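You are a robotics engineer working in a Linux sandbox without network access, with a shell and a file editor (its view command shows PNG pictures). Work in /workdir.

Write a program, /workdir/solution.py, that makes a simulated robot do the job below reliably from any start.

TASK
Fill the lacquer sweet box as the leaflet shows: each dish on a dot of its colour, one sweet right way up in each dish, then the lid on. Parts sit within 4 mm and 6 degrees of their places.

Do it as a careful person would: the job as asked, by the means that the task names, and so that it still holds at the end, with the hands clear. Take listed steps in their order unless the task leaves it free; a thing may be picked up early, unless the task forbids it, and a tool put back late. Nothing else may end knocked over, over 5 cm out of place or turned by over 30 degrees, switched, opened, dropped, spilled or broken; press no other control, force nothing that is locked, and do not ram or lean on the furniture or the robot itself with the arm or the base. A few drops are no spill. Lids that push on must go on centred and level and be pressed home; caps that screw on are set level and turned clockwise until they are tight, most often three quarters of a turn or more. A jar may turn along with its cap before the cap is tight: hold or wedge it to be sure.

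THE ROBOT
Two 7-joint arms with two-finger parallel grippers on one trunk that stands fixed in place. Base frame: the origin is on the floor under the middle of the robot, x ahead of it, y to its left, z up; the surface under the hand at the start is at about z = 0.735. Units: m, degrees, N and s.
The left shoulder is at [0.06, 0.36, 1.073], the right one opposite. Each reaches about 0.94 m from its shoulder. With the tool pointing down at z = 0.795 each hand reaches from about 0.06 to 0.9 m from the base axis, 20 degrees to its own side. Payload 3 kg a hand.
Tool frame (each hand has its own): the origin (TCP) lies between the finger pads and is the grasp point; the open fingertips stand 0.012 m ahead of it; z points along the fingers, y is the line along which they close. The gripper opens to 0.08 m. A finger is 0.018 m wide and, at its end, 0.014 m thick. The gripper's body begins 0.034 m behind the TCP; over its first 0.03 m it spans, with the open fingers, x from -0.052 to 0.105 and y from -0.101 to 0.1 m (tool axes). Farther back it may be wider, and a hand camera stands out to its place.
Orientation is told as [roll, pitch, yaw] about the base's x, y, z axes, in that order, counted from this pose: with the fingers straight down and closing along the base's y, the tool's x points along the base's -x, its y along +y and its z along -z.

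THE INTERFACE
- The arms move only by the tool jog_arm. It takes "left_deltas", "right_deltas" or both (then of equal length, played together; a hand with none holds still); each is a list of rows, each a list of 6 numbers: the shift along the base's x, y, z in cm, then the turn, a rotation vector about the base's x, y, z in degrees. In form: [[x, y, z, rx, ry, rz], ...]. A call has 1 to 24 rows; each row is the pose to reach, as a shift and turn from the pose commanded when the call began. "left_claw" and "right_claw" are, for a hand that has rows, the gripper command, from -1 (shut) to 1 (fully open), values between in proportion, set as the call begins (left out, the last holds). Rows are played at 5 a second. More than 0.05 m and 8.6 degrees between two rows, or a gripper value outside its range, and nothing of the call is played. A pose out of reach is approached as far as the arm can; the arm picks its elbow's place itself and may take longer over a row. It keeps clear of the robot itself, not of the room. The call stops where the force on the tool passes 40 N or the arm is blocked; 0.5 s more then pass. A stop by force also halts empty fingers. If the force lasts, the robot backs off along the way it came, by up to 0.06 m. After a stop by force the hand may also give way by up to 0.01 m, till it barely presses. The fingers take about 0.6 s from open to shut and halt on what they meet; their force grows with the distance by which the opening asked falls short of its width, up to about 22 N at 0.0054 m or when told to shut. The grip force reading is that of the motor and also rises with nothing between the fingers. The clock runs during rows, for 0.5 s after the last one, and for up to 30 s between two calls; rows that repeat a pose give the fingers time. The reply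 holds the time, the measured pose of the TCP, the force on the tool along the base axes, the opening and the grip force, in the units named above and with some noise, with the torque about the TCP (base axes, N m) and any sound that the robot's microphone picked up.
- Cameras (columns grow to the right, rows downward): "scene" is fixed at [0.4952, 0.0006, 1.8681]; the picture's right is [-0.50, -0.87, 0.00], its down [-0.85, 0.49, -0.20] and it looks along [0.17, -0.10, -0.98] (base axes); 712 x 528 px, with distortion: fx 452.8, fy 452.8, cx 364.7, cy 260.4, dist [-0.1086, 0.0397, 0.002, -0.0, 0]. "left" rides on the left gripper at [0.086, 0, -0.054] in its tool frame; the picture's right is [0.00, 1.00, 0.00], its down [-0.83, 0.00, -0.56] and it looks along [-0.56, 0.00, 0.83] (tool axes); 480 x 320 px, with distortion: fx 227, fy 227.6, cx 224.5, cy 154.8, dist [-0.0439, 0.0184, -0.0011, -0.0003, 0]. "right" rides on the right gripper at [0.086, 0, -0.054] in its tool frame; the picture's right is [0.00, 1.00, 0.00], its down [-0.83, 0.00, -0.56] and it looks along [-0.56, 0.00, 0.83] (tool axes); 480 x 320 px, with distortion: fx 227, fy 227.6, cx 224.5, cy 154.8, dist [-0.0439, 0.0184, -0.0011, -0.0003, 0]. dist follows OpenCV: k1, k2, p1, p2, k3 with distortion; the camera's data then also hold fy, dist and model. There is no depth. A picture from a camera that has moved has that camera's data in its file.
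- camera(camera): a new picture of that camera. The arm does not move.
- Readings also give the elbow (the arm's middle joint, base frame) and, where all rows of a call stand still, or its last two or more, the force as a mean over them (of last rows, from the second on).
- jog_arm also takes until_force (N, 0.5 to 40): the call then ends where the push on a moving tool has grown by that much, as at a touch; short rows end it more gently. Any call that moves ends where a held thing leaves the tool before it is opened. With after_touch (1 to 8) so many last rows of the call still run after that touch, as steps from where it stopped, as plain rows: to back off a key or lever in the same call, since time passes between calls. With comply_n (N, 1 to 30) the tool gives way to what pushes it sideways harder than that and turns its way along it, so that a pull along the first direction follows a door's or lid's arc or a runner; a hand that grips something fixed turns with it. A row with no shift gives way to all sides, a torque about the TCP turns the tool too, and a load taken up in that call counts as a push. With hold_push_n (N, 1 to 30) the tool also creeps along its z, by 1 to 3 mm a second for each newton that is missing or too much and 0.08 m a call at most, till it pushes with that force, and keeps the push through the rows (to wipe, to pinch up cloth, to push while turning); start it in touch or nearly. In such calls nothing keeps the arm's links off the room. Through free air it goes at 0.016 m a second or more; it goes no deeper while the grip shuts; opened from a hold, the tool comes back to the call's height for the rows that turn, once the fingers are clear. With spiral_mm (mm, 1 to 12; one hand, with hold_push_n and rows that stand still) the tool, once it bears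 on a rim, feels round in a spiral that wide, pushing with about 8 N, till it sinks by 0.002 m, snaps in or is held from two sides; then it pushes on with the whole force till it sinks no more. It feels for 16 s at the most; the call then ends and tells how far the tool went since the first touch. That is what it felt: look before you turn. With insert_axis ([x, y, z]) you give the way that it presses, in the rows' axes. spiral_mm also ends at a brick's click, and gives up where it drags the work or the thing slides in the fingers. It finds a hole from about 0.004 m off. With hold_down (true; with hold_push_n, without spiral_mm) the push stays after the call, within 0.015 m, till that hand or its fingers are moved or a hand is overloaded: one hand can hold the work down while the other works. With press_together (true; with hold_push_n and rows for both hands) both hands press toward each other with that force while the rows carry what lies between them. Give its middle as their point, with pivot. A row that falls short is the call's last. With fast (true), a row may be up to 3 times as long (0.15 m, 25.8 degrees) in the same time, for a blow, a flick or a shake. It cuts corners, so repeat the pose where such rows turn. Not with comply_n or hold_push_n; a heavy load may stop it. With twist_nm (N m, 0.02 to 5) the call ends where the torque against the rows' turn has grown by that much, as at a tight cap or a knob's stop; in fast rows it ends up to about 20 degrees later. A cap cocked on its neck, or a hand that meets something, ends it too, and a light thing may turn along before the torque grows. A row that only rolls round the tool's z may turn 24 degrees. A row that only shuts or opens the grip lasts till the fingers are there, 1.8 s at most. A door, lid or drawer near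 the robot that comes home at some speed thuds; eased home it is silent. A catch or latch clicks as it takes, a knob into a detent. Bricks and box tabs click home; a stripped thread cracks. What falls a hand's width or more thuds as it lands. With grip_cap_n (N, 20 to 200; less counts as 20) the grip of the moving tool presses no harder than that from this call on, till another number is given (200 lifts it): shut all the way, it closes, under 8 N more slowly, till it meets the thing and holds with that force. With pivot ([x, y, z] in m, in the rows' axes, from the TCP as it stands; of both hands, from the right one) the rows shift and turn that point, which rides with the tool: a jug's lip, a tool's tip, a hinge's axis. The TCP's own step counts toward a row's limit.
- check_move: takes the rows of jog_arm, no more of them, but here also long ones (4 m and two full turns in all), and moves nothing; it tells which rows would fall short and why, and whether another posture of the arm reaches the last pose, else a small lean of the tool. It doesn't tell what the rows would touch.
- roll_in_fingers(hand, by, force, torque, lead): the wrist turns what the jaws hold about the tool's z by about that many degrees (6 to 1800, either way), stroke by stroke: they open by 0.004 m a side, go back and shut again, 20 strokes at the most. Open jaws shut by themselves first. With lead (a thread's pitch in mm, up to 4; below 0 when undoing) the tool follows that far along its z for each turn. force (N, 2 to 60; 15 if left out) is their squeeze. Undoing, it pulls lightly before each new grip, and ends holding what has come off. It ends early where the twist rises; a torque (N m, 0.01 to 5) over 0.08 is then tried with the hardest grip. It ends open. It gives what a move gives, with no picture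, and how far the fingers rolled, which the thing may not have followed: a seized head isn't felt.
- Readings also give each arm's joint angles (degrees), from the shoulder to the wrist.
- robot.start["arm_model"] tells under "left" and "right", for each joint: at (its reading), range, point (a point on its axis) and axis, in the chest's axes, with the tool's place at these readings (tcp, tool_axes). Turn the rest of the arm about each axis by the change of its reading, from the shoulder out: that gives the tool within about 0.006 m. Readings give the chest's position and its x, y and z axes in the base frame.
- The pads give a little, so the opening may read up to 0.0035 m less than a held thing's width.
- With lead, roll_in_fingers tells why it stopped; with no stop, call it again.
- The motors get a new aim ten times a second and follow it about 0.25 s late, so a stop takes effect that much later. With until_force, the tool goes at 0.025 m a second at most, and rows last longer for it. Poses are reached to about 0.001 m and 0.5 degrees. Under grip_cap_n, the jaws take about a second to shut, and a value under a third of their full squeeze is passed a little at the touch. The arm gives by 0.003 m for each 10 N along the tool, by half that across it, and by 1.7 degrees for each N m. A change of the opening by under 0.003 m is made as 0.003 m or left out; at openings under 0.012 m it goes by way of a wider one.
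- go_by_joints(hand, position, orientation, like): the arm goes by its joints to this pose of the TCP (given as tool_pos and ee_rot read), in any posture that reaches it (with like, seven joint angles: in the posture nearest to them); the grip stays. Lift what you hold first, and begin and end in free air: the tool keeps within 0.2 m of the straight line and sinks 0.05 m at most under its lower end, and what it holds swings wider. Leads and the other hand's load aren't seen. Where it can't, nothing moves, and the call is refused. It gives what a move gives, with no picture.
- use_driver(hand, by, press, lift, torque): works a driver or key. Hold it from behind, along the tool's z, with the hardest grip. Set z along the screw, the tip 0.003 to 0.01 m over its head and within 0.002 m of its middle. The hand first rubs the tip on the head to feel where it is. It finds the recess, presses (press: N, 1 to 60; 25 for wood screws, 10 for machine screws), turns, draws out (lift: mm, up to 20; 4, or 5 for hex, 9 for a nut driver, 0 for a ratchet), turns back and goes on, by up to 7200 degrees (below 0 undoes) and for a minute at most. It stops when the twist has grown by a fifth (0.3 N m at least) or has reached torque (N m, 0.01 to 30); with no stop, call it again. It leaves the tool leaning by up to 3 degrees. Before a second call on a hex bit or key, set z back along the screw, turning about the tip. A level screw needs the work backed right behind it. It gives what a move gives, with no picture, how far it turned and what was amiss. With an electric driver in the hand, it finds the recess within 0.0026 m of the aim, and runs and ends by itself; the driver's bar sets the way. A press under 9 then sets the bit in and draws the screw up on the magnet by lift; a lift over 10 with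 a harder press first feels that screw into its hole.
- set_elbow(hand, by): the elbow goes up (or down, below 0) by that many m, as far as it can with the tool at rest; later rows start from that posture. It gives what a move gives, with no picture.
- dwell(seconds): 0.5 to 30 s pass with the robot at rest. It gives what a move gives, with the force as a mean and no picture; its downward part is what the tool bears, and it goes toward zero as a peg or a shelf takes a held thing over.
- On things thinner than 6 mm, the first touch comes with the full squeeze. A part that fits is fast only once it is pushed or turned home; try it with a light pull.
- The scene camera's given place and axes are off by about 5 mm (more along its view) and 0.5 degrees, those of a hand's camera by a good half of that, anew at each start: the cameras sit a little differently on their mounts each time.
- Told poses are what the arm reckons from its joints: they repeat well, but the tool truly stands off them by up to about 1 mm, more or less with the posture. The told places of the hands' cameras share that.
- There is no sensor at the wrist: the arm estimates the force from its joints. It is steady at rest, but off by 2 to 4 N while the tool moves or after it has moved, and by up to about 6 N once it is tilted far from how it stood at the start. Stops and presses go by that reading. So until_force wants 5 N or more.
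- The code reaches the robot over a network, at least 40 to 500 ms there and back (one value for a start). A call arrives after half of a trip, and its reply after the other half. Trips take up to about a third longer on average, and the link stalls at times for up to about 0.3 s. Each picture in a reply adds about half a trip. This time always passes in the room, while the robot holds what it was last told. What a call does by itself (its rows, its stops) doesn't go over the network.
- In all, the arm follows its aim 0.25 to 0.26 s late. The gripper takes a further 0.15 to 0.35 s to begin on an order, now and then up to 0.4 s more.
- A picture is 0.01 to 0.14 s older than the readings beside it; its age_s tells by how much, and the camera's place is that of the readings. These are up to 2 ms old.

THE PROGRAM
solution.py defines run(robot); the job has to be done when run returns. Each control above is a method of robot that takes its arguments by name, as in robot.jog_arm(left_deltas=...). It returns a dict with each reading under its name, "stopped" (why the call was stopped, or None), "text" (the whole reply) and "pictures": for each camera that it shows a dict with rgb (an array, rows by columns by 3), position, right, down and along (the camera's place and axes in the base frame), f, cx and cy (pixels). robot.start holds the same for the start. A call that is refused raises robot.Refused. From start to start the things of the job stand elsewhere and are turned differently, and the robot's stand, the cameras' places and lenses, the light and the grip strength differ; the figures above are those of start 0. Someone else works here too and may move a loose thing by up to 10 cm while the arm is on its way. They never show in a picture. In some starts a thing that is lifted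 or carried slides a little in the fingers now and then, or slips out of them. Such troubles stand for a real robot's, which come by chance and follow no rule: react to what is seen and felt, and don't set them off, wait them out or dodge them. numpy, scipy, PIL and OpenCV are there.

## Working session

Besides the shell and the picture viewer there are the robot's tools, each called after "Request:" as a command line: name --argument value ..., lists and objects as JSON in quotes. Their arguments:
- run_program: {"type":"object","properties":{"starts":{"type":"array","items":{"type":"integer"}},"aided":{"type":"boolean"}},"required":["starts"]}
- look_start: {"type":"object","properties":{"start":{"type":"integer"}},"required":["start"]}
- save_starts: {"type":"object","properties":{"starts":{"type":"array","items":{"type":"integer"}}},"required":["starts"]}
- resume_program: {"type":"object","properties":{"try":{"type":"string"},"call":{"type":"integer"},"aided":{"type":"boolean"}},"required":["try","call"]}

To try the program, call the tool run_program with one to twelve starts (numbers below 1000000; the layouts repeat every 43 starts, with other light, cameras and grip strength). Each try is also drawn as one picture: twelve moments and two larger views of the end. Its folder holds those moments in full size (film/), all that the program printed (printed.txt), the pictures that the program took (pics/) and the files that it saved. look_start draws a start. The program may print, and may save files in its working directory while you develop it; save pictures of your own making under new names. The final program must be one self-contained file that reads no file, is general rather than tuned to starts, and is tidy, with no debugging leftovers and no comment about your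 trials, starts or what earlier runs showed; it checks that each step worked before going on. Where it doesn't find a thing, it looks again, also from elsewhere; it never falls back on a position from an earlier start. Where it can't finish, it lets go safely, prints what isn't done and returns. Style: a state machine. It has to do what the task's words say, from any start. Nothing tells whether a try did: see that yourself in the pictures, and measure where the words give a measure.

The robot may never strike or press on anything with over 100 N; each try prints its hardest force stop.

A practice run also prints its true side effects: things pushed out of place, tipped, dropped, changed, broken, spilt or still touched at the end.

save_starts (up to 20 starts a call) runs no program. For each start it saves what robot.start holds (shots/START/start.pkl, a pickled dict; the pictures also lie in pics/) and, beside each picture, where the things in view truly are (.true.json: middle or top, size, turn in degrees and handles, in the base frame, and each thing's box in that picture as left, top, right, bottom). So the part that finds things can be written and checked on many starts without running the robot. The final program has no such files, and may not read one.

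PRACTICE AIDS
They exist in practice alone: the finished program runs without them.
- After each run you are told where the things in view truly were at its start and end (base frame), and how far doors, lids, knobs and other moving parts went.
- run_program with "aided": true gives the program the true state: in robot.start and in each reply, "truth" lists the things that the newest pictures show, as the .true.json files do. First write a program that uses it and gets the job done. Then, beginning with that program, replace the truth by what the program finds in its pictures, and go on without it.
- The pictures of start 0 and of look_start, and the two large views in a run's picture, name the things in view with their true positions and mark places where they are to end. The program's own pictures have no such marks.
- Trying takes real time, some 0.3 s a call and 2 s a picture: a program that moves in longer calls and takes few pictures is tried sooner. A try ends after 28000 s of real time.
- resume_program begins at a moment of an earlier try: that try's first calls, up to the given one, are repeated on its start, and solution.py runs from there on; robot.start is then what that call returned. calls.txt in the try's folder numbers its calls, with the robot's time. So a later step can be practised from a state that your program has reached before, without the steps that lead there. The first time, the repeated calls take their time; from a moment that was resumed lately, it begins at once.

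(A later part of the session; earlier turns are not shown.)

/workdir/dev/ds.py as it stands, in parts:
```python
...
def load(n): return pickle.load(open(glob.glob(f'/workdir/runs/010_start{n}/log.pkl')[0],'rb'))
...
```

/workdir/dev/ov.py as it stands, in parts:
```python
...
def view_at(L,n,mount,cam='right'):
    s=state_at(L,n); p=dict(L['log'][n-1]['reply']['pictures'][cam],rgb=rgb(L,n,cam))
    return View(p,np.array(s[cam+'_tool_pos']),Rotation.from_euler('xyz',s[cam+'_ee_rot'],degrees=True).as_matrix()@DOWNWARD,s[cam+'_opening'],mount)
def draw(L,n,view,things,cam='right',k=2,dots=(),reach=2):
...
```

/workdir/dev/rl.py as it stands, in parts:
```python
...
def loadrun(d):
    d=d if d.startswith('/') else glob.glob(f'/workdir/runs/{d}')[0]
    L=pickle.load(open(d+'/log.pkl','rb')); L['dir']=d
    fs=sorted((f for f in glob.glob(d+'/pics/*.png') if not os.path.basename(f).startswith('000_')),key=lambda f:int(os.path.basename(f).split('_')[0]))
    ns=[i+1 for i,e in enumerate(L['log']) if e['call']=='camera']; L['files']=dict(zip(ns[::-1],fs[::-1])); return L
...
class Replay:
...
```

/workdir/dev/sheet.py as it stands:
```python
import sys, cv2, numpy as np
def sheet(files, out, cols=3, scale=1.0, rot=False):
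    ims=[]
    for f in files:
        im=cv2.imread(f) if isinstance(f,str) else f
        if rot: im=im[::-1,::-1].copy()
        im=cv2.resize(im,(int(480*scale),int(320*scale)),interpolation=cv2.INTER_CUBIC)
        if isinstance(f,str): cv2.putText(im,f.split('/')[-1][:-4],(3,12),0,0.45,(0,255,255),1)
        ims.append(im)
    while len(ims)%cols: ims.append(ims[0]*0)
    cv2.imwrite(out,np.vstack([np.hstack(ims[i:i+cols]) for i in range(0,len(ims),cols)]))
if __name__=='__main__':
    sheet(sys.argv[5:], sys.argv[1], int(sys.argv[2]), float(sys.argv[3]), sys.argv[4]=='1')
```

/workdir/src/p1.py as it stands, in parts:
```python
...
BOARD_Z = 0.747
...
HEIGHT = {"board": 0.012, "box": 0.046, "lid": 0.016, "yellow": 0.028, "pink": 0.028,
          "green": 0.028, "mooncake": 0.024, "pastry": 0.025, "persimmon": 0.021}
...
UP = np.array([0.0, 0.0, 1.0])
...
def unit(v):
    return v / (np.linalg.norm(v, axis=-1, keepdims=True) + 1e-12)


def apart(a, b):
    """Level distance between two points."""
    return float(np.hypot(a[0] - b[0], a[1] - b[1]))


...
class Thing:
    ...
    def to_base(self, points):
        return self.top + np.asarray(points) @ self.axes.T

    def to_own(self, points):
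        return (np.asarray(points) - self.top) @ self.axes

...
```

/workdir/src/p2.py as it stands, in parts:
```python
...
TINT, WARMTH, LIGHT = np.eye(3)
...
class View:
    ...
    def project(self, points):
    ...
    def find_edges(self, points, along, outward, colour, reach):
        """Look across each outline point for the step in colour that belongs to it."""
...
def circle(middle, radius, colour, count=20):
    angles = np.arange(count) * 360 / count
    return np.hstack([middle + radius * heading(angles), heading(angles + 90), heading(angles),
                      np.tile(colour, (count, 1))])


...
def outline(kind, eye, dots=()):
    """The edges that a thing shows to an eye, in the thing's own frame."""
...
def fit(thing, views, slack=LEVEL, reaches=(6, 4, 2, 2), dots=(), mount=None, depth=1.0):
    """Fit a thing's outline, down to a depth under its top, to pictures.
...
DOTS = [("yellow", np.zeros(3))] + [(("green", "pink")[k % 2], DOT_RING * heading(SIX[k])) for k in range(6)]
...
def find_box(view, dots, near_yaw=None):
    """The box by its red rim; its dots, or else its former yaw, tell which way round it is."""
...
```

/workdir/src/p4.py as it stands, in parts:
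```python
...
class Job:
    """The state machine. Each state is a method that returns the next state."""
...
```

```bash
cd /workdir; cat dev/shim.py; cat dev/rl.py; cat dev/ov.py; cat dev/pics.py; cat dev/endcheck.py; ls runs | tail -80 | tr '\n' ' '
```

```text
# ======== dev shim
import sys as _sys, pickle as _pickle, time as _time, traceback as _tb
_KIND={'pink fan dish':'pink','green fan dish':'green','yellow six-sided dish':'yellow','mooncake':'mooncake','white pastry':'pastry','dried persimmon':'persimmon','lacquer lid':'lid','lacquer sweet box':'box','sweet box board':'board'}
_S={'truth':None,'n':0,'short':[]}
def _desc(t):
    if t is None: return 'None'
    s=f'{t.kind} {np.round(t.top,4).tolist()} yaw {t.yaw:.1f} tilt {t.tilt:.1f} m {t.match:.2f} sh {t.shown:.2f}'
    T=_S['truth']
    if T:
        T=T['things'] if isinstance(T,dict) else T
        c=[q for q in T if _KIND.get(q['name'])==t.kind and 'centre' in q]
        if c:
            q=min(c,key=lambda q:apart(q['centre'],t.middle))
            s+=f" | true {q['centre']} yaw {q.get('yaw')} tilt {q.get('tilt')} err {np.round(1000*(t.middle-np.array(q['centre'])),1).tolist()}"
    return s
def _hook():
    def state(name):
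        f=getattr(Job,name)
        def g(self,*a,**k):
            t0=_time.process_time(); print(f'== {name} (call {_S["n"]})'); r=f(self,*a,**k)
            if name=='choose' and self.carry:
                c=self.carry; print(f'   plan {c.arm.name} {c.grip.name} {_desc(c.thing)} -> slot {c.slot} {np.round(c.goal.top,3).tolist()} pick {np.round(c.pick.angles,0).tolist()} place {np.round(c.place.angles,0).tolist()} cost {c.cost:.0f} cpu {_time.process_time()-t0:.1f}')
            if name=='survey':
                for t in self.loose: print('   loose',_desc(t))
                if self.board: print('   board',_desc(self.board))
            if name in('calibrate','locate_box') and self.box: print('   box',_desc(self.box),'mount',np.round(self.right.mount[0]*1000,1).tolist())
            return r
        setattr(Job,name,g)
    for n in [n for n,f in vars(Job).items() if callable(f) and n in _STATES]: state(n)
    def report(name):
        f=getattr(Job,name)
        def g(self,*a,**k):
            r=f(self,*a,**k)
            if name=='track_box': print('   track_box',r,_desc(self.box))
            elif isinstance(r,Thing) or r is None: print('  ',name,_desc(r))
            else: print('  ',name,r)
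            return r
        setattr(Job,name,g)
    for n in _REPORTS:
        if hasattr(Job,n): report(n)
    sb=Job.setback
    def setback(self,reason,*a,**k):
        _S['short'].append(f'{_S["n"]}:{reason}'); return sb(self,reason,*a,**k)
    Job.setback=setback
_STATES='locate_box calibrate survey choose approach grasp set_down seat_dish drop_sweet put_lid inspect let_go finish review nudge put_back audit'.split()
_REPORTS='sight check_hand track_box'.split()
_run=run
def run(robot):
    log=[]; real=_sys.stdout; _sys.stdout=open('out.txt','w'); _hook()
    def strip(r):
        e={k:v for k,v in r.items() if k!='pictures'}
        e['pictures']={n:{k:v for k,v in p.items() if k!='rgb'} for n,p in (r.get('pictures') or {}).items()}
        return e
    _S['truth']=robot.start.get('truth')
    class P:
        Refused=robot.Refused; start=robot.start
        def __getattr__(s,name):
            def f(**kw):
                _S['n']+=1
                try: r=getattr(robot,name)(**kw)
                except robot.Refused as e:
                    log.append(dict(call=name,kw=kw,refused=str(e))); print(f'{_S["n"]} {name} REFUSED {e}'); raise
                log.append(dict(call=name,kw=kw,reply=strip(r)))
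                if name=='camera':
                    _S['truth']=r.get('truth'); print(f'{_S["n"]} camera {kw["camera"]}')
                else:
                    h='left' if 'left_deltas' in kw or kw.get('hand')=='left' else 'right'
                    print(f'{_S["n"]} t={r.get("clock")} {h[0]} {r.get(h+"_tool_pos")} {r.get(h+"_ee_rot")} F{r.get(h+"_ft_force")} o={r.get(h+"_opening")} g={r.get(h+"_finger_force")}'+(f' STOP {r["stopped"][:90]}' if r.get('stopped') else '')+(' SOUND '+str(r.get('sound')) if r.get('sound') else ''))
                    _S['clock']=r.get('clock')
                return r
            return f
    err=''
    try: _run(P())
    except Exception: err=_tb.format_exc(); print(err)
    _sys.stdout.close(); _sys.stdout=real
    _pickle.dump(dict(start=strip(robot.start),log=log),open('log.pkl','wb'))
    print(f'calls {_S["n"]} clock {_S.get("clock")} cpu {_time.process_time():.0f}', '; '.join(_S['short'])[:600], [l.strip() for l in open('out.txt') if l.startswith('not done')], err[-400:])
import sys,os; os.environ['OMP_NUM_THREADS']='1'; os.environ['OPENBLAS_NUM_THREADS']='1'
import pickle,glob,numpy as np,cv2
np.set_printoptions(suppress=True,linewidth=200,precision=2)
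def loadrun(d):
    d=d if d.startswith('/') else glob.glob(f'/workdir/runs/{d}')[0]
    L=pickle.load(open(d+'/log.pkl','rb')); L['dir']=d
    fs=sorted((f for f in glob.glob(d+'/pics/*.png') if not os.path.basename(f).startswith('000_')),key=lambda f:int(os.path.basename(f).split('_')[0]))
    ns=[i+1 for i,e in enumerate(L['log']) if e['call']=='camera']; L['files']=dict(zip(ns[::-1],fs[::-1])); return L
def rgb(L,n,cam): return cv2.imread(L['files'][n] if n else f"{L['dir']}/pics/000_{cam}.png")[...,::-1].copy()
def src(): return ''.join(open(f).read() for f in sorted(glob.glob('/workdir/src/p[1-9].py')))
class Stop(Exception): pass
class Replay:
    class Refused(Exception): pass
    def __init__(s,L,upto=10**9):
        s.L=L; s.n=0; s.upto=upto; s.start=s.fill(L['start'],0)
    def fill(s,r,n):
        r=dict(r); r['pictures']={c:dict(p,rgb=rgb(s.L,n,c)) for c,p in r['pictures'].items()}; return r
    def __getattr__(s,name):
        def f(**kw):
            if s.n>=min(s.upto,len(s.L['log'])): raise Stop()
            e=s.L['log'][s.n]; s.n+=1
            if e['call']!=name: raise Stop(f'mismatch at {s.n}: {name} vs {e["call"]}')
            if 'refused' in e: raise s.Refused(e['refused'])
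            return s.fill(e['reply'],s.n)
        return f
from rl import *
exec(src())
from sheet import sheet
def replay(d,upto,hook=None):
    L=loadrun(d); r=Replay(L,upto); j=Job(r)
    if hook: hook(j,r)
    try: j.run()
    except Stop as e: print('stop',e)
    return j,r,L
def state_at(L,n):
    s=dict(L['start'])
    for e in L['log'][:n]:
        if e['call']!='camera' and 'reply' in e: s.update(e['reply'])
    return s
def view_at(L,n,mount,cam='right'):
    s=state_at(L,n); p=dict(L['log'][n-1]['reply']['pictures'][cam],rgb=rgb(L,n,cam))
    return View(p,np.array(s[cam+'_tool_pos']),Rotation.from_euler('xyz',s[cam+'_ee_rot'],degrees=True).as_matrix()@DOWNWARD,s[cam+'_opening'],mount)
def draw(L,n,view,things,cam='right',k=2,dots=(),reach=2):
    im=cv2.resize(rgb(L,n,cam)[...,::-1],None,fx=k,fy=k,interpolation=cv2.INTER_CUBIC)
    m=cv2.resize(view.clear,None,fx=k,fy=k)<0.5; im[m]=im[m]*0.6+[40,0,0]
    for t in things:
        rows=outline(t.kind,t.to_own(view.eye),dots if t.kind=='box' else ())
        e,nn,found,clear=view.find_edges(t.to_base(rows[:,:3]),rows[:,3:6]@t.axes.T,rows[:,6:9]@t.axes.T,rows[:,9:],reach)
        P=view.project(t.to_base(rows[:,:3])); miss=np.abs(((P-e)*nn).sum(1))
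        for p,f,c,ms in zip(P,found,clear,miss):
            col=(128,128,128) if not c else (0,0,255) if not f else (0,255,0) if ms<1 else (0,165,255)
            cv2.circle(im,tuple(((p+0.5)*k-0.5).round().astype(int).tolist()),1,col,-1)
    cv2.putText(im,str(n),(3,15),0,0.6,(0,255,255),1)
    return im
def _desc(t): return ''
from rl import *
from sheet import sheet
# usage: pics.py cols scale run:n,n,n ...
ims=[]
for a in sys.argv[3:]:
    d,ns=a.split(':'); L=loadrun(d)
    for n in ns.split(','):
        im=cv2.imread(L['files'][int(n)]); cv2.putText(im,f"{d.split('start')[1]}:{n}",(3,14),0,0.55,(0,255,255),1); ims.append(im)
sheet(ims,'/tmp/a.png',int(sys.argv[1]),float(sys.argv[2]))
from rl import *
KIND={'pink fan dish':'pink','green fan dish':'green','yellow six-sided dish':'yellow','mooncake':'mooncake','white pastry':'pastry','dried persimmon':'persimmon','lacquer lid':'lid','lacquer sweet box':'box'}
for d in sorted(sum((glob.glob('/workdir/runs/'+a) for a in sys.argv[1:]),[])):
    L=loadrun(d); best=None
    for i,e in enumerate(L['log']):
        T=e.get('reply',{}).get('truth') if e['call']=='camera' else None
        if not T: continue
        b=[t for t in T if t['name']=='lacquer sweet box']
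        if not b: continue
        b=b[0]; I=[t for t in T if t['name'] in KIND and KIND[t['name']] not in('box','lid') and np.hypot(*(np.array(t['centre'][:2])-b['centre'][:2]))<0.09 and t['centre'][2]<0.776]
        if best is None or len(I)>=len(best[2]): best=(i+1,b,I)
    if not best: continue
    n,b,I=best; out=[]
    for t in I:
        v=(np.array(t['centre'][:2])-b['centre'][:2])*1000; a=np.degrees(np.arctan2(v[1],v[0]))-(b['yaw']+90); k=round(a/60); r=np.hypot(*v); q=np.radians(a-60*k)
        out.append(f"{KIND[t['name']][:3]}({r*np.cos(q):.0f},{r*np.sin(q):.0f}"+(f",t{t['tilt']}" if t['tilt'] else '')+')')
    print(os.path.basename(d),n,len(I),' '.join(sorted(out)))
004_start11 005_start1 006_start1 007_start1 008_start1 009_start1 010_start16 010_start17 010_start25 010_start33 010_start4 010_start57 011_start1 011_start17 011_start25 011_start4 012_start1 012_start17 012_start25 012_start4 013_start1 013_start17 013_start25 013_start4 014_start1 014_start16 014_start17 014_start25 014_start33 014_start4 015_start17 015_start25 015_start4 016_start10 016_start12 016_start17 016_start2 016_start25 016_start3 016_start4 016_start5 016_start6 016_start7 016_start8 016_start9 017_start25 018_start25 019_start25 020_start25 021_start1 021_start5 021_start6 021_start7 021_start9 
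```

```bash
cd /workdir; for s in 2 4 5 8 17; do echo == $s; grep -n -i "setback\|not done" runs/016_start$s/out.txt | head -14; done; cat dev/tp.py; cat dev/t5.py
```

```text
== 2
8:setback: the box is not where it was
18:setback: the box is not where it was
28:setback: the box is not where it was
38:setback: the box is not where it was
48:setback: the box is not where it was
58:setback: the box is not where it was
68:setback: the box is not where it was
78:setback: the box is not where it was
88:setback: the box is not where it was
98:setback: the box is not where it was
108:setback: the box is not where it was
118:setback: the box is not where it was
128:setback: the box is not where it was
138:setback: the box is not where it was
== 4
130:setback: the pink part lies otherwise than thought
339:setback: the dish and the box don't show together
401:setback: the dish and the box don't show together
462:setback: the dish and the box don't show together
530:setback: the dish and the box don't show together
584:setback: the dish and the box don't show together
750:setback: the sweet and the box don't show together
827:setback: the sweet and the box don't show together
913:setback: the pastry part is not where it was
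944:setback: the pastry part is not where it was
975:setback: the pastry part is not where it was
1006:setback: the pastry part is not where it was
1037:setback: the pastry part is not where it was
1068:setback: the pastry part is not where it was
== 5
336:setback: the dish and the box don't show together
571:setback: the sweet and the box don't show together
619:setback: the sweet and the box don't show together
667:setback: the sweet and the box don't show together
733:setback: the pastry part is not where it was
764:setback: the pastry part is not where it was
795:setback: the pastry part is not where it was
826:setback: the pastry part is not where it was
858:setback: the pastry part is not where it was
889:setback: the pastry part is not where it was
920:setback: the pastry part is not where it was
951:setback: the pastry part is not where it was
982:setback: the pastry part is not where it was
1013:setback: the pastry part is not where it was
== 8
421:setback: the sweet and the box don't show together
561:setback: the persimmon part lies otherwise than thought
== 17
59:setback: the yellow part lies otherwise than thought
454:setback: the pastry part lies otherwise than thought
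474:setback: the sweet and the box don't show together
521:setback: the sweet and the box don't show together
568:setback: the sweet and the box don't show together
615:setback: the sweet and the box don't show together
662:setback: the sweet and the box don't show together
709:setback: the sweet and the box don't show together
import sys,os,time; os.environ['OMP_NUM_THREADS']='1'; os.environ['OPENBLAS_NUM_THREADS']='1'; sys.path.insert(0,'/workdir/dev')
import pickle
from lay import layout
exec(''.join(open(f'/workdir/src/p{i}.py').read() for i in (1,2,3,4)))
KIND={'pink fan dish':'pink','green fan dish':'green','yellow six-sided dish':'yellow','mooncake':'mooncake','white pastry':'pastry','dried persimmon':'persimmon','lacquer lid':'lid'}
class R: pass
def setup(s):
    b,T=layout(s); r=R(); r.start=pickle.load(open(f'/workdir/shots/{s}/start.pkl','rb')); j=Job(r)
    if b is None: b=np.array({24:[0.74,-0.18],27:[0.74,-0.13],40:[0.74,-0.13]}[s])
    j.board=standing('board',b,0,TABLE_Z); j.box=standing('box',b+[0.058,0])
    for t in T:
        k=KIND.get(t['name'])
        if not k: continue
        c=np.array(t['centre'])
        if k in SWEETS:
            P=resting_poses(k,c,j.board); th=min(P,key=lambda p:abs(p.middle[2]-c[2])+abs(p.tilt-t['tilt'])*1e-3)
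        else: th=standing(k,c,t['yaw']+270)
        j.loose.append(th)
    return j
def play(j,s):
    out=[]; t0=time.time(); worst=0
    while j.open_steps():
        t1=time.time(); j.surveys=9; st=j.choose(); worst=max(worst,time.time()-t1); c=j.carry
        if c is None:
            k,sl=j.open_steps()[0]; out.append(f'!!{k}{sl}'+str([t.top[:2].round(2).tolist() for t in j.loose if t.kind==k])); [j.done.add((k,q)) for q in sl]; continue
        j.loose.remove(c.thing); l=f'({c.place.pitch},{c.place.roll})' if c.place.pitch or c.place.roll else ''
        if c.slot is None: j.loose.append(standing(c.goal.kind,c.goal.top,yaw_of(c.goal))); out.append(f'{c.arm.name[0].upper()}{l}>')
        else: j.done.add((c.thing.kind,c.slot)); out.append(f'{c.thing.kind[:2]}{c.slot}{l}'+(f'[{c.cost:.0f}]' if c.cost-lean_cost(c.place.pitch,c.place.roll)>9 else '')+' ')
    print(s,j.box.top[:2].round(2),f'{time.time()-t0:.0f}s/{worst:.0f}',''.join(out),flush=True)
if __name__=='__main__':
    for s in eval(sys.argv[1]): play(setup(s),s)
from ov import *
import io,contextlib
# per overview picture of a logged run: seated-rim match for every slot
SEATED=np.array([0.001,0.001,0,0,0,0.02])
for d in sys.argv[1:]:
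    rows=[]
    def hook(j,r):
        f=Job.inspect
        def g():
            keep={}
            ov=j.overview
            def o(*a):
                v=ov(*a); keep['v']=v; keep['c']=v.clear.copy(); return v
            j.overview=o; s=f(j); j.overview=ov
            v=keep['v']; v.clear=keep['c']; out=[]
            for k,(col,_) in enumerate(DOTS):
                g_=j.goal(col,k); s_=fit(g_,[v],SEATED,(3,2),depth=0.003)
                t=fit(g_,[v],GRIPPED,(3,2,2),depth=0.003)
                sw=fit(j.goal(FILLING[col],k),[v],ROUND,(8,5,3,2)); kd=sweet_kind(sw.middle,v)
                out.append(f"{'*' if (col,k) in j.done else ' '}{s_.match:.2f}/{t.match:.2f}"+(f"{'*' if (FILLING[col],k) in j.done else ' '}{(kd or '-')[:2]}{sw.match:.1f}" if kd or (FILLING[col],k) in j.done else ''))
            rows.append(f'{r.n} '+' |'.join(out)); return s
        j.inspect=g
    with contextlib.redirect_stdout(io.StringIO()): replay(d,10**9,hook)
    print(d); print('\n'.join(rows))
```

```bash
cd /workdir; sed -n 455,476p runs/016_start17/out.txt; echo ....; sed -n 512,523p runs/016_start17/out.txt; echo ....; sed -n 738,752p runs/016_start4/out.txt; echo ...; sed -n 558,573p runs/016_start5/out.txt; echo ...; sed -n 408,423p runs/016_start8/out.txt
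```

```text
== choose (call 274)
   plan right around pastry [0.5328, -0.0612, 0.772] yaw 0.0 tilt 0.0 m 0.00 sh 0.00 | true [0.534, -0.061, 0.759] yaw -54.0 tilt 0 err [-1.2, -0.2, 0.5] -> slot 3 [0.664, -0.22, 0.781] pick [75.0, -0.0, 0.0] place [105.0, -0.0, 0.0] cost 10 cpu 0.3
== approach (call 274)
275 t=493.3 r [0.5322, -0.0612, 0.8529] [0.3, -0.1, 75.2] F[1.5, 1.2, 0.3] o=0.062 g=0.0
276 camera right
   sight pastry [0.5328, -0.0609, 0.772] yaw 0.0 tilt 0.0 m 0.75 sh 1.00 | true [0.534, -0.061, 0.759] yaw -54.0 tilt 0 err [-1.2, 0.1, 0.5]
277 t=494.9 r [0.533, -0.0606, 0.8029] [-0.1, 0.2, 75.1] F[0.8, -0.3, 0.4] o=0.062 g=0.0
278 camera right
   sight pastry [0.5328, -0.061, 0.7719] yaw 0.0 tilt 0.0 m 0.69 sh 1.00 | true [0.534, -0.061, 0.759] yaw -54.0 tilt 0 err [-1.2, -0.0, 0.4]
== grasp (call 278)
279 t=496.4 r [0.5329, -0.0607, 0.7931] [-0.1, 0.2, 75.1] F[1.6, 0.3, -0.1] o=0.062 g=0.1
280 t=498.7 r [0.5331, -0.0615, 0.7683] [0.2, -0.2, 74.8] F[1.1, 0.9, 0.1] o=0.062 g=0.1
281 t=500.6 r [0.5331, -0.0615, 0.7682] [0.2, -0.2, 74.8] F[1.1, 1.0, 0.1] o=0.037 g=3.9
282 t=502.2 r [0.5327, -0.0617, 0.8378] [0.2, -0.2, 74.7] F[1.7, -0.8, -1.3] o=0.037 g=3.7
== drop_sweet (call 282)
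283 t=504.5 r [0.6646, -0.2205, 0.8324] [0.2, -0.1, 104.7] F[-0.1, 0.7, 0.5] o=0.037 g=3.8
284 camera right
   check_hand pastry [0.6639, -0.2163, 0.8361] yaw 29.7 tilt 0.2 m 0.46 sh 0.62 | true [0.665, -0.22, 0.825] yaw -24.0 tilt 0 err [-1.2, 3.8, -1.4]
   track_box True box [0.6959, -0.2793, 0.793] yaw 0.1 tilt 0.0 m 0.78 sh 0.30 | true [0.697, -0.28, 0.77] yaw -90.0 tilt 0 err [-1.1, 0.7, 0.0]
setback: the sweet and the box don't show together
== let_go (call 284)
285 t=505.8 r [0.6647, -0.22, 0.838] [0.1, -0.1, 104.7] F[1.2, -0.1, 0.6] o=0.037 g=3.9
....
309 t=554.6 r [0.5327, -0.0597, 0.7929] [0.0, 0.1, 74.9] F[1.0, 0.4, -0.4] o=0.062 g=0.1
310 t=556.9 r [0.5334, -0.0596, 0.7677] [0.0, 0.1, 74.9] F[0.1, -0.4, 1.2] o=0.062 g=0.1
311 t=558.8 r [0.5333, -0.0596, 0.7676] [0.0, 0.1, 75.4] F[0.1, 0.1, 0.7] o=0.037 g=4.5
312 t=560.5 r [0.5329, -0.0598, 0.8388] [0.0, 0.0, 75.4] F[1.0, 0.5, -0.6] o=0.037 g=4.0
== drop_sweet (call 312)
313 t=562.7 r [0.6632, -0.2208, 0.8319] [0.0, -0.2, 104.5] F[0.9, -0.2, 0.0] o=0.037 g=4.0
314 camera right
   check_hand pastry [0.6621, -0.2177, 0.8361] yaw 29.5 tilt 0.2 m 0.47 sh 0.61 | true [0.664, -0.221, 0.824] yaw -24.0 tilt 0 err [-1.9, 3.3, -0.4]
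   track_box True box [0.6966, -0.2789, 0.793] yaw -0.0 tilt 0.0 m 0.71 sh 0.31 | true [0.697, -0.28, 0.77] yaw -90.0 tilt 0 err [-0.4, 1.1, 0.0]
setback: the sweet and the box don't show together
== let_go (call 314)
315 t=564.1 r [0.6632, -0.2206, 0.8382] [0.0, -0.2, 104.9] F[0.0, 0.7, -0.1] o=0.037 g=4.1
....
449 t=845.6 r [0.6218, -0.2049, 0.8028] [0.1, 0.0, 60.3] F[2.3, 1.6, 1.5] o=0.062 g=0.0
450 camera right
   sight pastry [0.6216, -0.2059, 0.7719] yaw 0.0 tilt 0.0 m 0.60 sh 1.00 | true [0.622, -0.205, 0.759] yaw -90.0 tilt 0 err [-0.4, -0.9, 0.4]
== grasp (call 450)
451 t=846.9 r [0.6209, -0.2063, 0.7935] [0.1, 0.0, 59.8] F[0.3, 0.7, 0.7] o=0.062 g=0.1
452 t=849.1 r [0.622, -0.2064, 0.7677] [0.1, 0.1, 60.2] F[1.3, 2.1, 0.6] o=0.062 g=0.1
453 t=850.9 r [0.622, -0.2064, 0.7675] [0.1, 0.1, 60.2] F[1.3, 2.1, 0.6] o=0.037 g=4.2
454 t=852.5 r [0.6222, -0.2056, 0.8381] [0.0, -0.1, 60.2] F[0.7, 0.9, -0.3] o=0.0372 g=3.6
== drop_sweet (call 454)
455 t=854.2 r [0.7659, -0.2922, 0.8324] [0.0, 0.0, 60.2] F[1.5, 0.6, -1.3] o=0.0372 g=4.5
456 camera right
   check_hand None
setback: the sweet and the box don't show together
== let_go (call 456)
457 t=855.4 r [0.7658, -0.2919, 0.8379] [0.0, -0.1, 60.2] F[1.9, 0.0, 0.0] o=0.0372 g=4.0
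...
345 t=643.2 r [0.6342, -0.3726, 0.8028] [0.0, 0.3, 45.0] F[-0.6, 0.2, 0.6] o=0.0619 g=0.2
346 camera right
   sight pastry [0.6339, -0.3721, 0.7719] yaw 0.0 tilt 0.0 m 0.69 sh 1.00 | true [0.634, -0.371, 0.759] yaw 80.0 tilt 0 err [-0.1, -1.1, 0.4]
== grasp (call 346)
347 t=644.8 r [0.634, -0.3723, 0.7934] [0.2, -0.2, 45.0] F[-0.6, 0.4, -0.8] o=0.0619 g=0.1
348 t=647.0 r [0.6339, -0.3718, 0.7677] [0.2, -0.2, 45.0] F[-0.8, 1.5, -0.3] o=0.0619 g=0.1
349 t=648.9 r [0.6339, -0.3716, 0.7677] [0.0, 0.3, 45.0] F[-0.7, 1.2, 0.2] o=0.0372 g=3.7
350 t=650.5 r [0.6345, -0.3718, 0.8382] [-0.1, 0.1, 45.0] F[-0.4, -0.2, 0.4] o=0.0372 g=4.3
== drop_sweet (call 350)
351 t=653.0 r [0.764, -0.1215, 0.8319] [0.0, -0.1, 105.2] F[-1.1, 0.3, -1.2] o=0.0372 g=3.9
352 camera right
   check_hand pastry [0.7632, -0.1181, 0.836] yaw 60.2 tilt 0.1 m 0.58 sh 0.60 | true [0.764, -0.121, 0.825] yaw 140.0 tilt 1 err [-0.8, 3.0, -1.5]
   track_box True box [0.798, -0.18, 0.793] yaw 0.1 tilt 0.0 m 0.97 sh 0.28 | true [0.798, -0.18, 0.77] yaw -90.0 tilt 0 err [0.0, 0.0, 0.0]
setback: the sweet and the box don't show together
== let_go (call 352)
353 t=654.3 r [0.7639, -0.1218, 0.8387] [-0.1, -0.1, 105.1] F[-0.4, 0.9, -1.6] o=0.0372 g=4.3
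...
250 t=531.1 r [0.5273, -0.5083, 0.8025] [0.2, 0.0, 30.1] F[0.1, -0.3, 0.3] o=0.0619 g=0.0
251 camera right
   sight pastry [0.5263, -0.5081, 0.7719] yaw 0.0 tilt 0.0 m 0.69 sh 1.00 | true [0.527, -0.507, 0.759] yaw -81.0 tilt 0 err [-0.7, -1.1, 0.4]
== grasp (call 251)
252 t=533.3 r [0.5264, -0.5072, 0.7933] [0.2, 0.0, 30.1] F[-1.5, 0.4, 2.2] o=0.0619 g=0.1
253 t=535.8 r [0.5262, -0.5085, 0.7679] [-0.3, 0.1, 29.7] F[-2.0, -1.1, 0.4] o=0.0619 g=0.0
254 t=537.9 r [0.5261, -0.5084, 0.7676] [-0.3, 0.1, 29.7] F[-2.0, -1.1, 0.2] o=0.0372 g=3.5
255 t=539.8 r [0.526, -0.5081, 0.8379] [-0.3, 0.1, 29.7] F[-0.7, 0.1, 0.3] o=0.0372 g=4.0
== drop_sweet (call 255)
256 t=542.6 r [0.7143, -0.2887, 0.8324] [0.0, 0.0, 45.2] F[-0.5, -0.6, -0.8] o=0.0372 g=3.8
257 camera right
   check_hand pastry [0.7169, -0.2871, 0.8368] yaw 15.2 tilt 0.0 m 0.50 sh 0.62 | true [0.715, -0.288, 0.825] yaw -66.0 tilt 0 err [1.9, 0.9, -0.7]
   track_box True box [0.7475, -0.2303, 0.793] yaw 0.1 tilt 0.0 m 0.79 sh 0.45 | true [0.748, -0.23, 0.77] yaw -90.0 tilt 0 err [-0.5, -0.3, 0.0]
setback: the sweet and the box don't show together
== let_go (call 257)
258 t=544.5 r [0.7142, -0.2891, 0.8384] [-0.1, -0.1, 45.1] F[0.4, -0.1, -3.4] o=0.0372 g=4.2
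```

```bash
cd /workdir/dev; python pics.py 2 1.6 016_start17:284,314 016_start4:456 016_start5:352 
```

```text
(no output)
```

View /tmp/a.png

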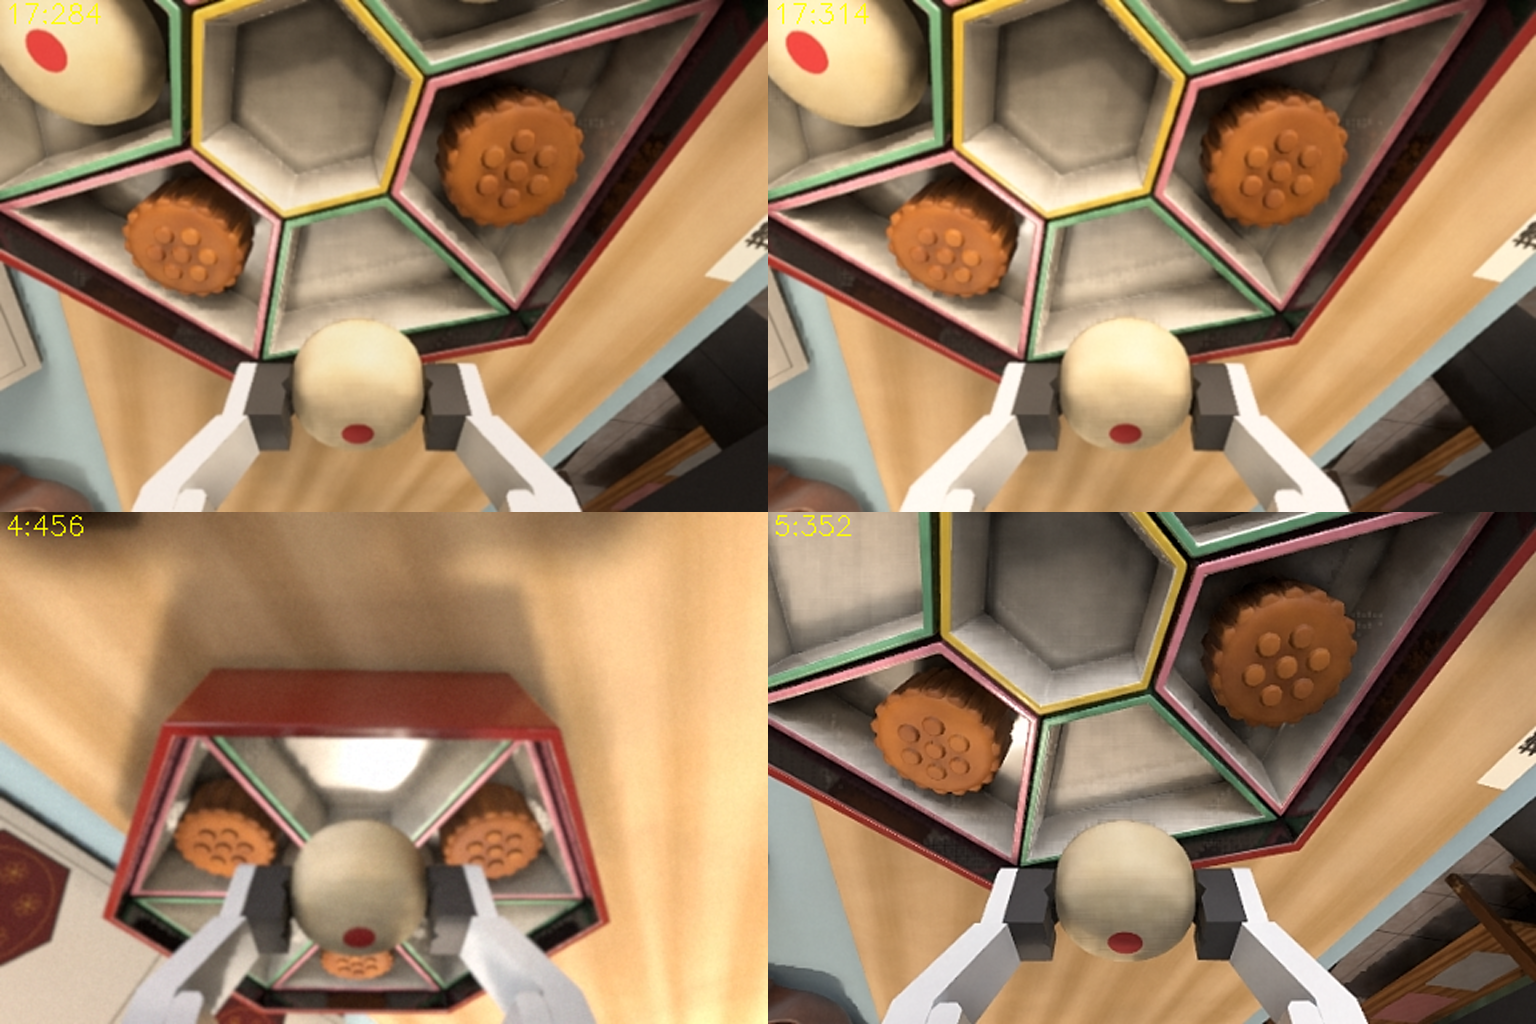

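```bash
cd /workdir/dev; cat > t6.py <<'E'
from ov import *
import re
def mount_of(d):
    # calibrated mount of a run, by replaying its first calls
    import io,contextlib,os,pickle
    f=f'/tmp/mount_{d}.pkl'
    if os.path.exists(f): return pickle.load(open(f,'rb'))
    L=loadrun(d); r=Replay(L,40); j=Job(r)
    cams=[i+1 for i,e in enumerate(L['log']) if e['call']=='camera'][:5]
    mount=j.right.mount; views=[view_at(L,n,mount) for n in cams]
    box=find_box(views[0],DOTS)[0]
    for k in range(2,6): box,mount=fit(box,views[:k],reaches=(16,10,6,3),dots=DOTS,mount=mount)
    box,mount=fit(box,views,reaches=(3,2,2),dots=DOTS,mount=mount)
    pickle.dump(mount,open(f,'wb')); return mount
KIND={'pink fan dish':'pink','green fan dish':'green','yellow six-sided dish':'yellow','mooncake':'mooncake','white pastry':'pastry','dried persimmon':'persimmon','lacquer lid':'lid','lacquer sweet box':'box'}
def truths(L,n,kind): return [t for t in (L['log'][n-1]['reply'].get('truth') or []) if KIND.get(t['name'])==kind and 'centre' in t]
if __name__=='__main__':
    ims=[]
    for d,n in [('016_start17',284),('016_start17',278),('016_start17',276),('016_start4',456),('016_start4',557),('016_start5',352),('016_start5',453),('016_start8',257)]:
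        L=loadrun(d); v=view_at(L,n,mount_of(d)); t=min(truths(L,n,'pastry'),key=lambda t:apart(t['centre'],v.tcp))
        th=Thing('pastry',np.array(t['centre'])+UP*HEIGHT['pastry']/2); print(t)
        im=draw(L,n,v,[th],k=4); c=(v.project(th.middle)*4).astype(int); im=im[max(c[1]-220,0):,max(c[0]-220,0):][:440,:440]; ims.append(cv2.resize(im,(440,440)))
    sheet(ims,'/tmp/a.png',4,1.0)
E
python t6.py
```

```text
{'name': 'white pastry', 'centre': [0.665, -0.22, 0.825], 'size': [0.045, 0.045, 0.025], 'yaw': -24.0, 'tilt': 0, 'foot_top_z': [0.812, 0.837]}
{'name': 'white pastry', 'centre': [0.534, -0.061, 0.759], 'size': [0.045, 0.045, 0.025], 'yaw': -54.0, 'tilt': 0, 'foot_top_z': [0.747, 0.772]}
{'name': 'white pastry', 'centre': [0.534, -0.061, 0.759], 'size': [0.045, 0.045, 0.025], 'yaw': -54.0, 'tilt': 0, 'foot_top_z': [0.747, 0.772]}
{'name': 'white pastry', 'centre': [0.766, -0.291, 0.825], 'size': [0.045, 0.045, 0.025], 'yaw': -90.0, 'tilt': 1, 'foot_top_z': [0.812, 0.838]}
{'name': 'white pastry', 'centre': [0.63, -0.621, 0.759], 'size': [0.045, 0.045, 0.025], 'yaw': -116.0, 'tilt': 0, 'foot_top_z': [0.747, 0.772]}
{'name': 'white pastry', 'centre': [0.764, -0.121, 0.825], 'size': [0.045, 0.045, 0.025], 'yaw': 140.0, 'tilt': 1, 'foot_top_z': [0.812, 0.838]}
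{'name': 'white pastry', 'centre': [0.573, -0.518, 0.759], 'size': [0.045, 0.045, 0.025], 'yaw': 145.0, 'tilt': 0, 'foot_top_z': [0.747, 0.772]}
{'name': 'white pastry', 'centre': [0.715, -0.288, 0.825], 'size': [0.045, 0.045, 0.025], 'yaw': -66.0, 'tilt': 0, 'foot_top_z': [0.812, 0.837]}
```

View /tmp/a.png

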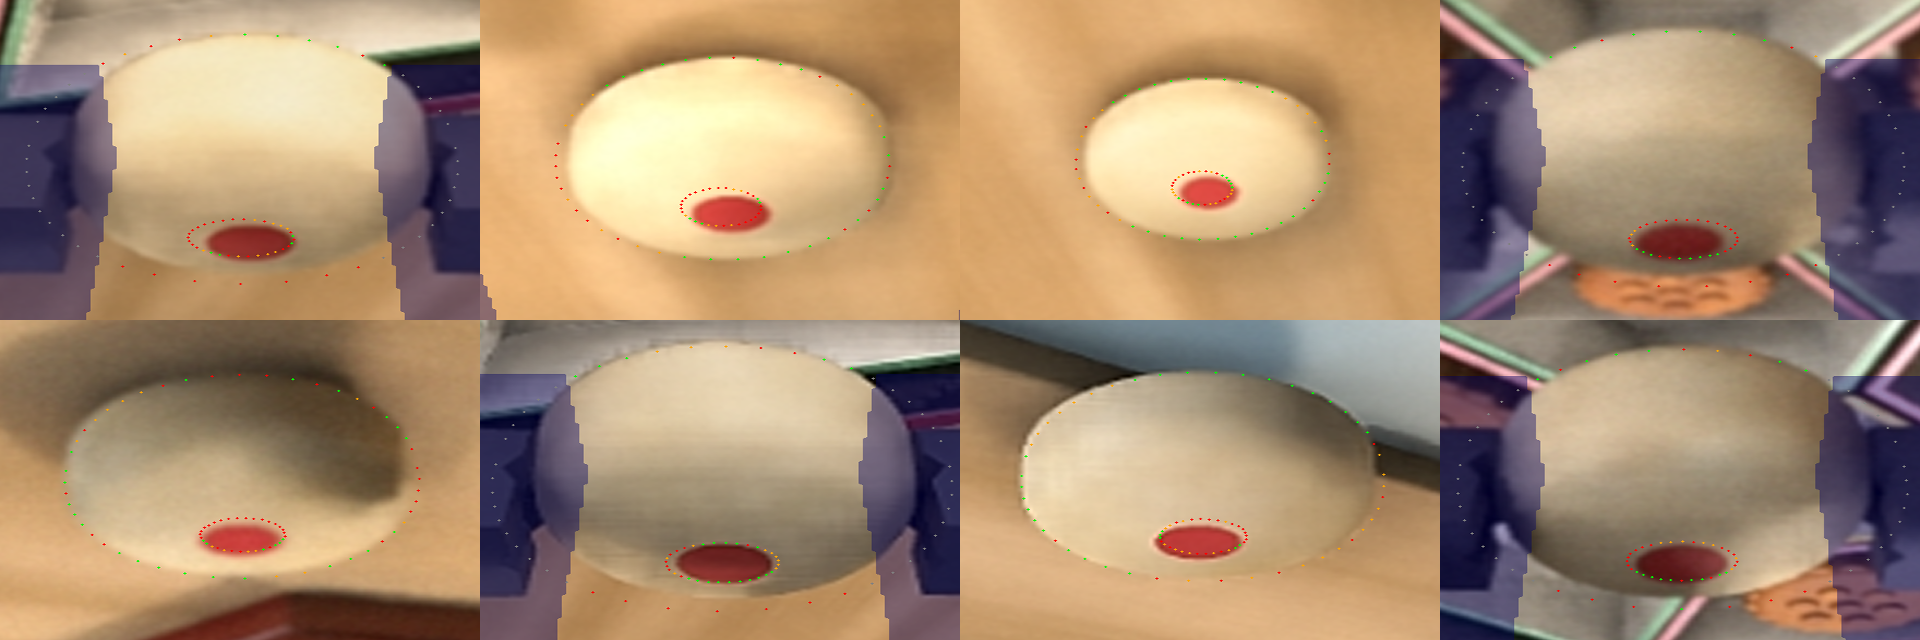

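```bash
cd /workdir/dev; cat > ds.py <<'E'
from t6 import *
def dataset(pat='016_*'):
    out=[]
    for p in sorted(glob.glob('/workdir/runs/'+pat)):
        d=os.path.basename(p)
        if d.endswith('start2'): continue
        L=loadrun(d); state=None; kind=None; arm='right'; k=0
        for l in open(p+'/out.txt'):
            if l.startswith('== '): state=l.split()[1]; k=0
            m=re.match(r'   plan (\w+) (\w+) (\w+) \[(.*?)\]',l)
            if m: arm,grip,kind=m.group(1,2,3); where=np.array(eval(m.group(4)))
            m=re.match(r'(\d+) camera (\w+)',l)
            if m and state in('approach','drop_sweet','seat_dish','put_lid','inspect') :
                out.append(dict(d=d,L=L,n=int(m.group(1)),cam=m.group(2),state=state,kind=kind,k=k,where=where,grip=grip)); k+=1
    return out
def vw(e): return view_at(e['L'],e['n'],mount_of(e['d']))
def truth_of(e,v):
    T=truths(e['L'],e['n'],e['kind'])
    return min(T,key=lambda t:np.linalg.norm(np.array(t['centre'])-v.tcp)) if T else None
E
cat > t7.py <<'E'
from ds import *
import ov
D=[e for e in dataset() if e['kind']=='pastry' and e['cam']=='right' and e['state'] in('approach','drop_sweet')]
seen=set(); S=[]
for e in D:
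    v=vw(e); t=truth_of(e,v)
    if not t or t['tilt']>3 or apart(t['centre'],v.tcp)>0.02: continue
    key=(e['d'],e['state'],e['k'],tuple(np.round(t['centre'],2)))
    if key in seen: continue
    seen.add(key); S.append((e,v,t))
print(len(S))
# dot alone: fit its place in the picture, then read height from the true x, y
def dotfit(v,c):
    best=None
    for dz in np.arange(-0.002,0.0031,0.001):
      for dx,dy in product((-0.001,0,0.001),repeat=2):
        for r in (0.004,0.0045,0.005):
            rows=circle(np.zeros(3),r,-TINT,32); P=rows[:,:3]+c+[dx,dy,dz]
            e,nn,f,cl=v.find_edges(P,rows[:,3:6],rows[:,6:9],rows[:,9:],3)
            miss=((v.project(P)-e)*nn).sum(1); sc=np.where(f,np.minimum(miss**2,4),4).mean()
            if best is None or sc<best[0]: best=(sc,r,c+[dx,dy,dz])
    sc,r,p=best
    from scipy.optimize import least_squares
    toc=unit((v.eye-c)*[1,1,0]); side=np.cross(UP,toc)
    ray=p-v.eye; 
    rows=circle(np.zeros(3),1,-TINT,32)
    e,nn,f,cl=v.find_edges(p+r*rows[:,:3],rows[:,3:6],rows[:,6:9],rows[:,9:],2)
    res=least_squares(lambda x:((v.project(c+x[0]*UP+x[1]*side+x[2]*rows[f,:3])-e[f])*nn[f]).sum(1),[0,0,r],x_scale=0.001,loss='soft_l1')
    return res.x*1000,np.abs(res.fun).mean()
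G={}
for e,v,t in S:
    c=np.array(t['centre']); 
    if e['state']=='approach': c[2]=BOARD_Z+0.025
    else: c[2]=(t['foot_top_z'][1]+t['centre'][2]+0.0125)/2
    x,m=dotfit(v,c); G.setdefault((e['state'],e['k']),[]).append([*x,m])
for k,g in G.items(): print(k,len(g),np.median(g,0),np.std(g,0))
E
python t7.py
```

```text
69
('approach', 0) 24 [0.64 0.07 4.69 0.05] [2.91 0.54 0.36 0.03]
('approach', 1) 24 [0.61 0.06 4.74  nan] [0.39 0.55 0.22  nan]
('drop_sweet', 0) 21 [ 0.44 -0.16  4.28  0.42] [0.45 0.46 0.12 0.06]/workdir/dev/t7.py:29: RuntimeWarning: Mean of empty slice.
  return res.x*1000,np.abs(res.fun).mean()
numpy/_core/_methods.py:144: RuntimeWarning: invalid value encountered in scalar divide
  ret = ret.dtype.type(ret / rcount)
```

```bash
cd /workdir/dev; cat > t8.py <<'E'
from ds import *
import ov
kind=sys.argv[1]
D=[e for e in dataset() if e['kind']==kind and e['cam']=='right' and e['state'] in('approach','drop_sweet')]
seen=set(); S=[]
for e in D:
    v=vw(e); t=truth_of(e,v)
    if not t or t['tilt']>3 or apart(t['centre'],v.tcp)>0.02 or t['centre'][2]<0.755: continue
    key=(e['d'],e['state'],e['k'],tuple(np.round(t['centre'],2)))
    if key in seen: continue
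    seen.add(key); S.append((e,v,t))
G={}
for e,v,t in S:
    c=np.array(t['centre']); 
    c[2]=BOARD_Z+HEIGHT[kind] if e['state']=='approach' else (t['foot_top_z'][1]+t['centre'][2]+HEIGHT[kind]/2)/2
    th=Thing(kind,c); rows=outline(kind,th.to_own(v.eye))[:48]
    P=th.to_base(rows[:,:3]); ed,nn,f,cl=v.find_edges(P,rows[:,3:6],rows[:,6:9],rows[:,9:],6)
    scale=np.linalg.norm(P-v.eye,axis=1)/227*1000
    miss=((ed-v.project(P))*nn).sum(1)*scale
    out=rows[:,6:9]; toc=unit((v.eye-c)*[1,1,0]); side=np.cross(UP,toc); up=np.cross(unit(v.eye-th.middle),side)
    ang=np.degrees(np.arctan2(np.abs(out@side),out@up))
    for a,m,ff in zip(ang,miss,f):
        if ff: G.setdefault((e['state'],e['k']),{}).setdefault(int(round(a/22.5)),[]).append(m)
print(kind,len(S))
for k,g in G.items(): print(k,' '.join(f'{a*22.5:.0f}:{np.median(g[a]):+.1f}({len(g[a])})' for a in sorted(g)))
E
for k in pastry mooncake persimmon; do python t8.py $k; done
```

```text
pastry 65
('approach', 0) 0:-0.7(65) 22:-0.7(125) 45:-0.7(130) 68:-0.7(128) 90:-0.7(125) 112:-0.1(116) 135:+0.6(115) 158:+0.7(115) 180:+0.7(63)
('approach', 1) 0:-1.0(62) 22:-1.0(121) 45:-0.9(122) 68:-0.7(125) 90:-0.7(124) 112:+0.2(127) 135:+0.8(120) 158:+0.8(121) 180:+0.7(60)
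('drop_sweet', 0) 0:-2.0(48) 22:-2.2(61) 135:-0.5(25) 158:+0.0(121) 180:+0.5(60)
mooncake 70
('approach', 0) 0:-0.4(69) 22:-0.4(133) 45:-0.1(135) 68:+0.1(134) 90:+0.5(134) 112:+0.3(135) 135:+0.1(137) 158:-0.0(133) 180:+0.0(68)
('approach', 1) 0:-0.7(67) 22:-0.6(134) 45:-0.2(134) 68:+0.2(135) 90:+0.5(134) 112:+0.4(135) 135:+0.0(136) 158:-0.0(133) 180:-0.1(68)
('drop_sweet', 0) 0:-1.2(65) 22:-1.1(95) 112:-0.1(70) 135:-0.2(139) 158:-0.1(141) 180:-0.1(70)
persimmon 12
('approach', 0) 0:-0.2(12) 22:-0.1(23) 45:+0.1(24) 68:+0.0(24) 90:-0.1(23) 112:-0.0(23) 135:+0.1(24) 158:+0.3(23) 180:+0.8(12)
('approach', 1) 0:-0.6(11) 22:-0.4(24) 45:-0.1(24) 68:-0.1(24) 90:-0.1(23) 112:-0.0(23) 135:+0.2(23) 158:+0.2(23) 180:-0.0(12)
('drop_sweet', 0) 0:-0.9(10) 22:-0.3(20) 135:-0.1(12) 158:-0.1(24) 180:-0.0(12)
```

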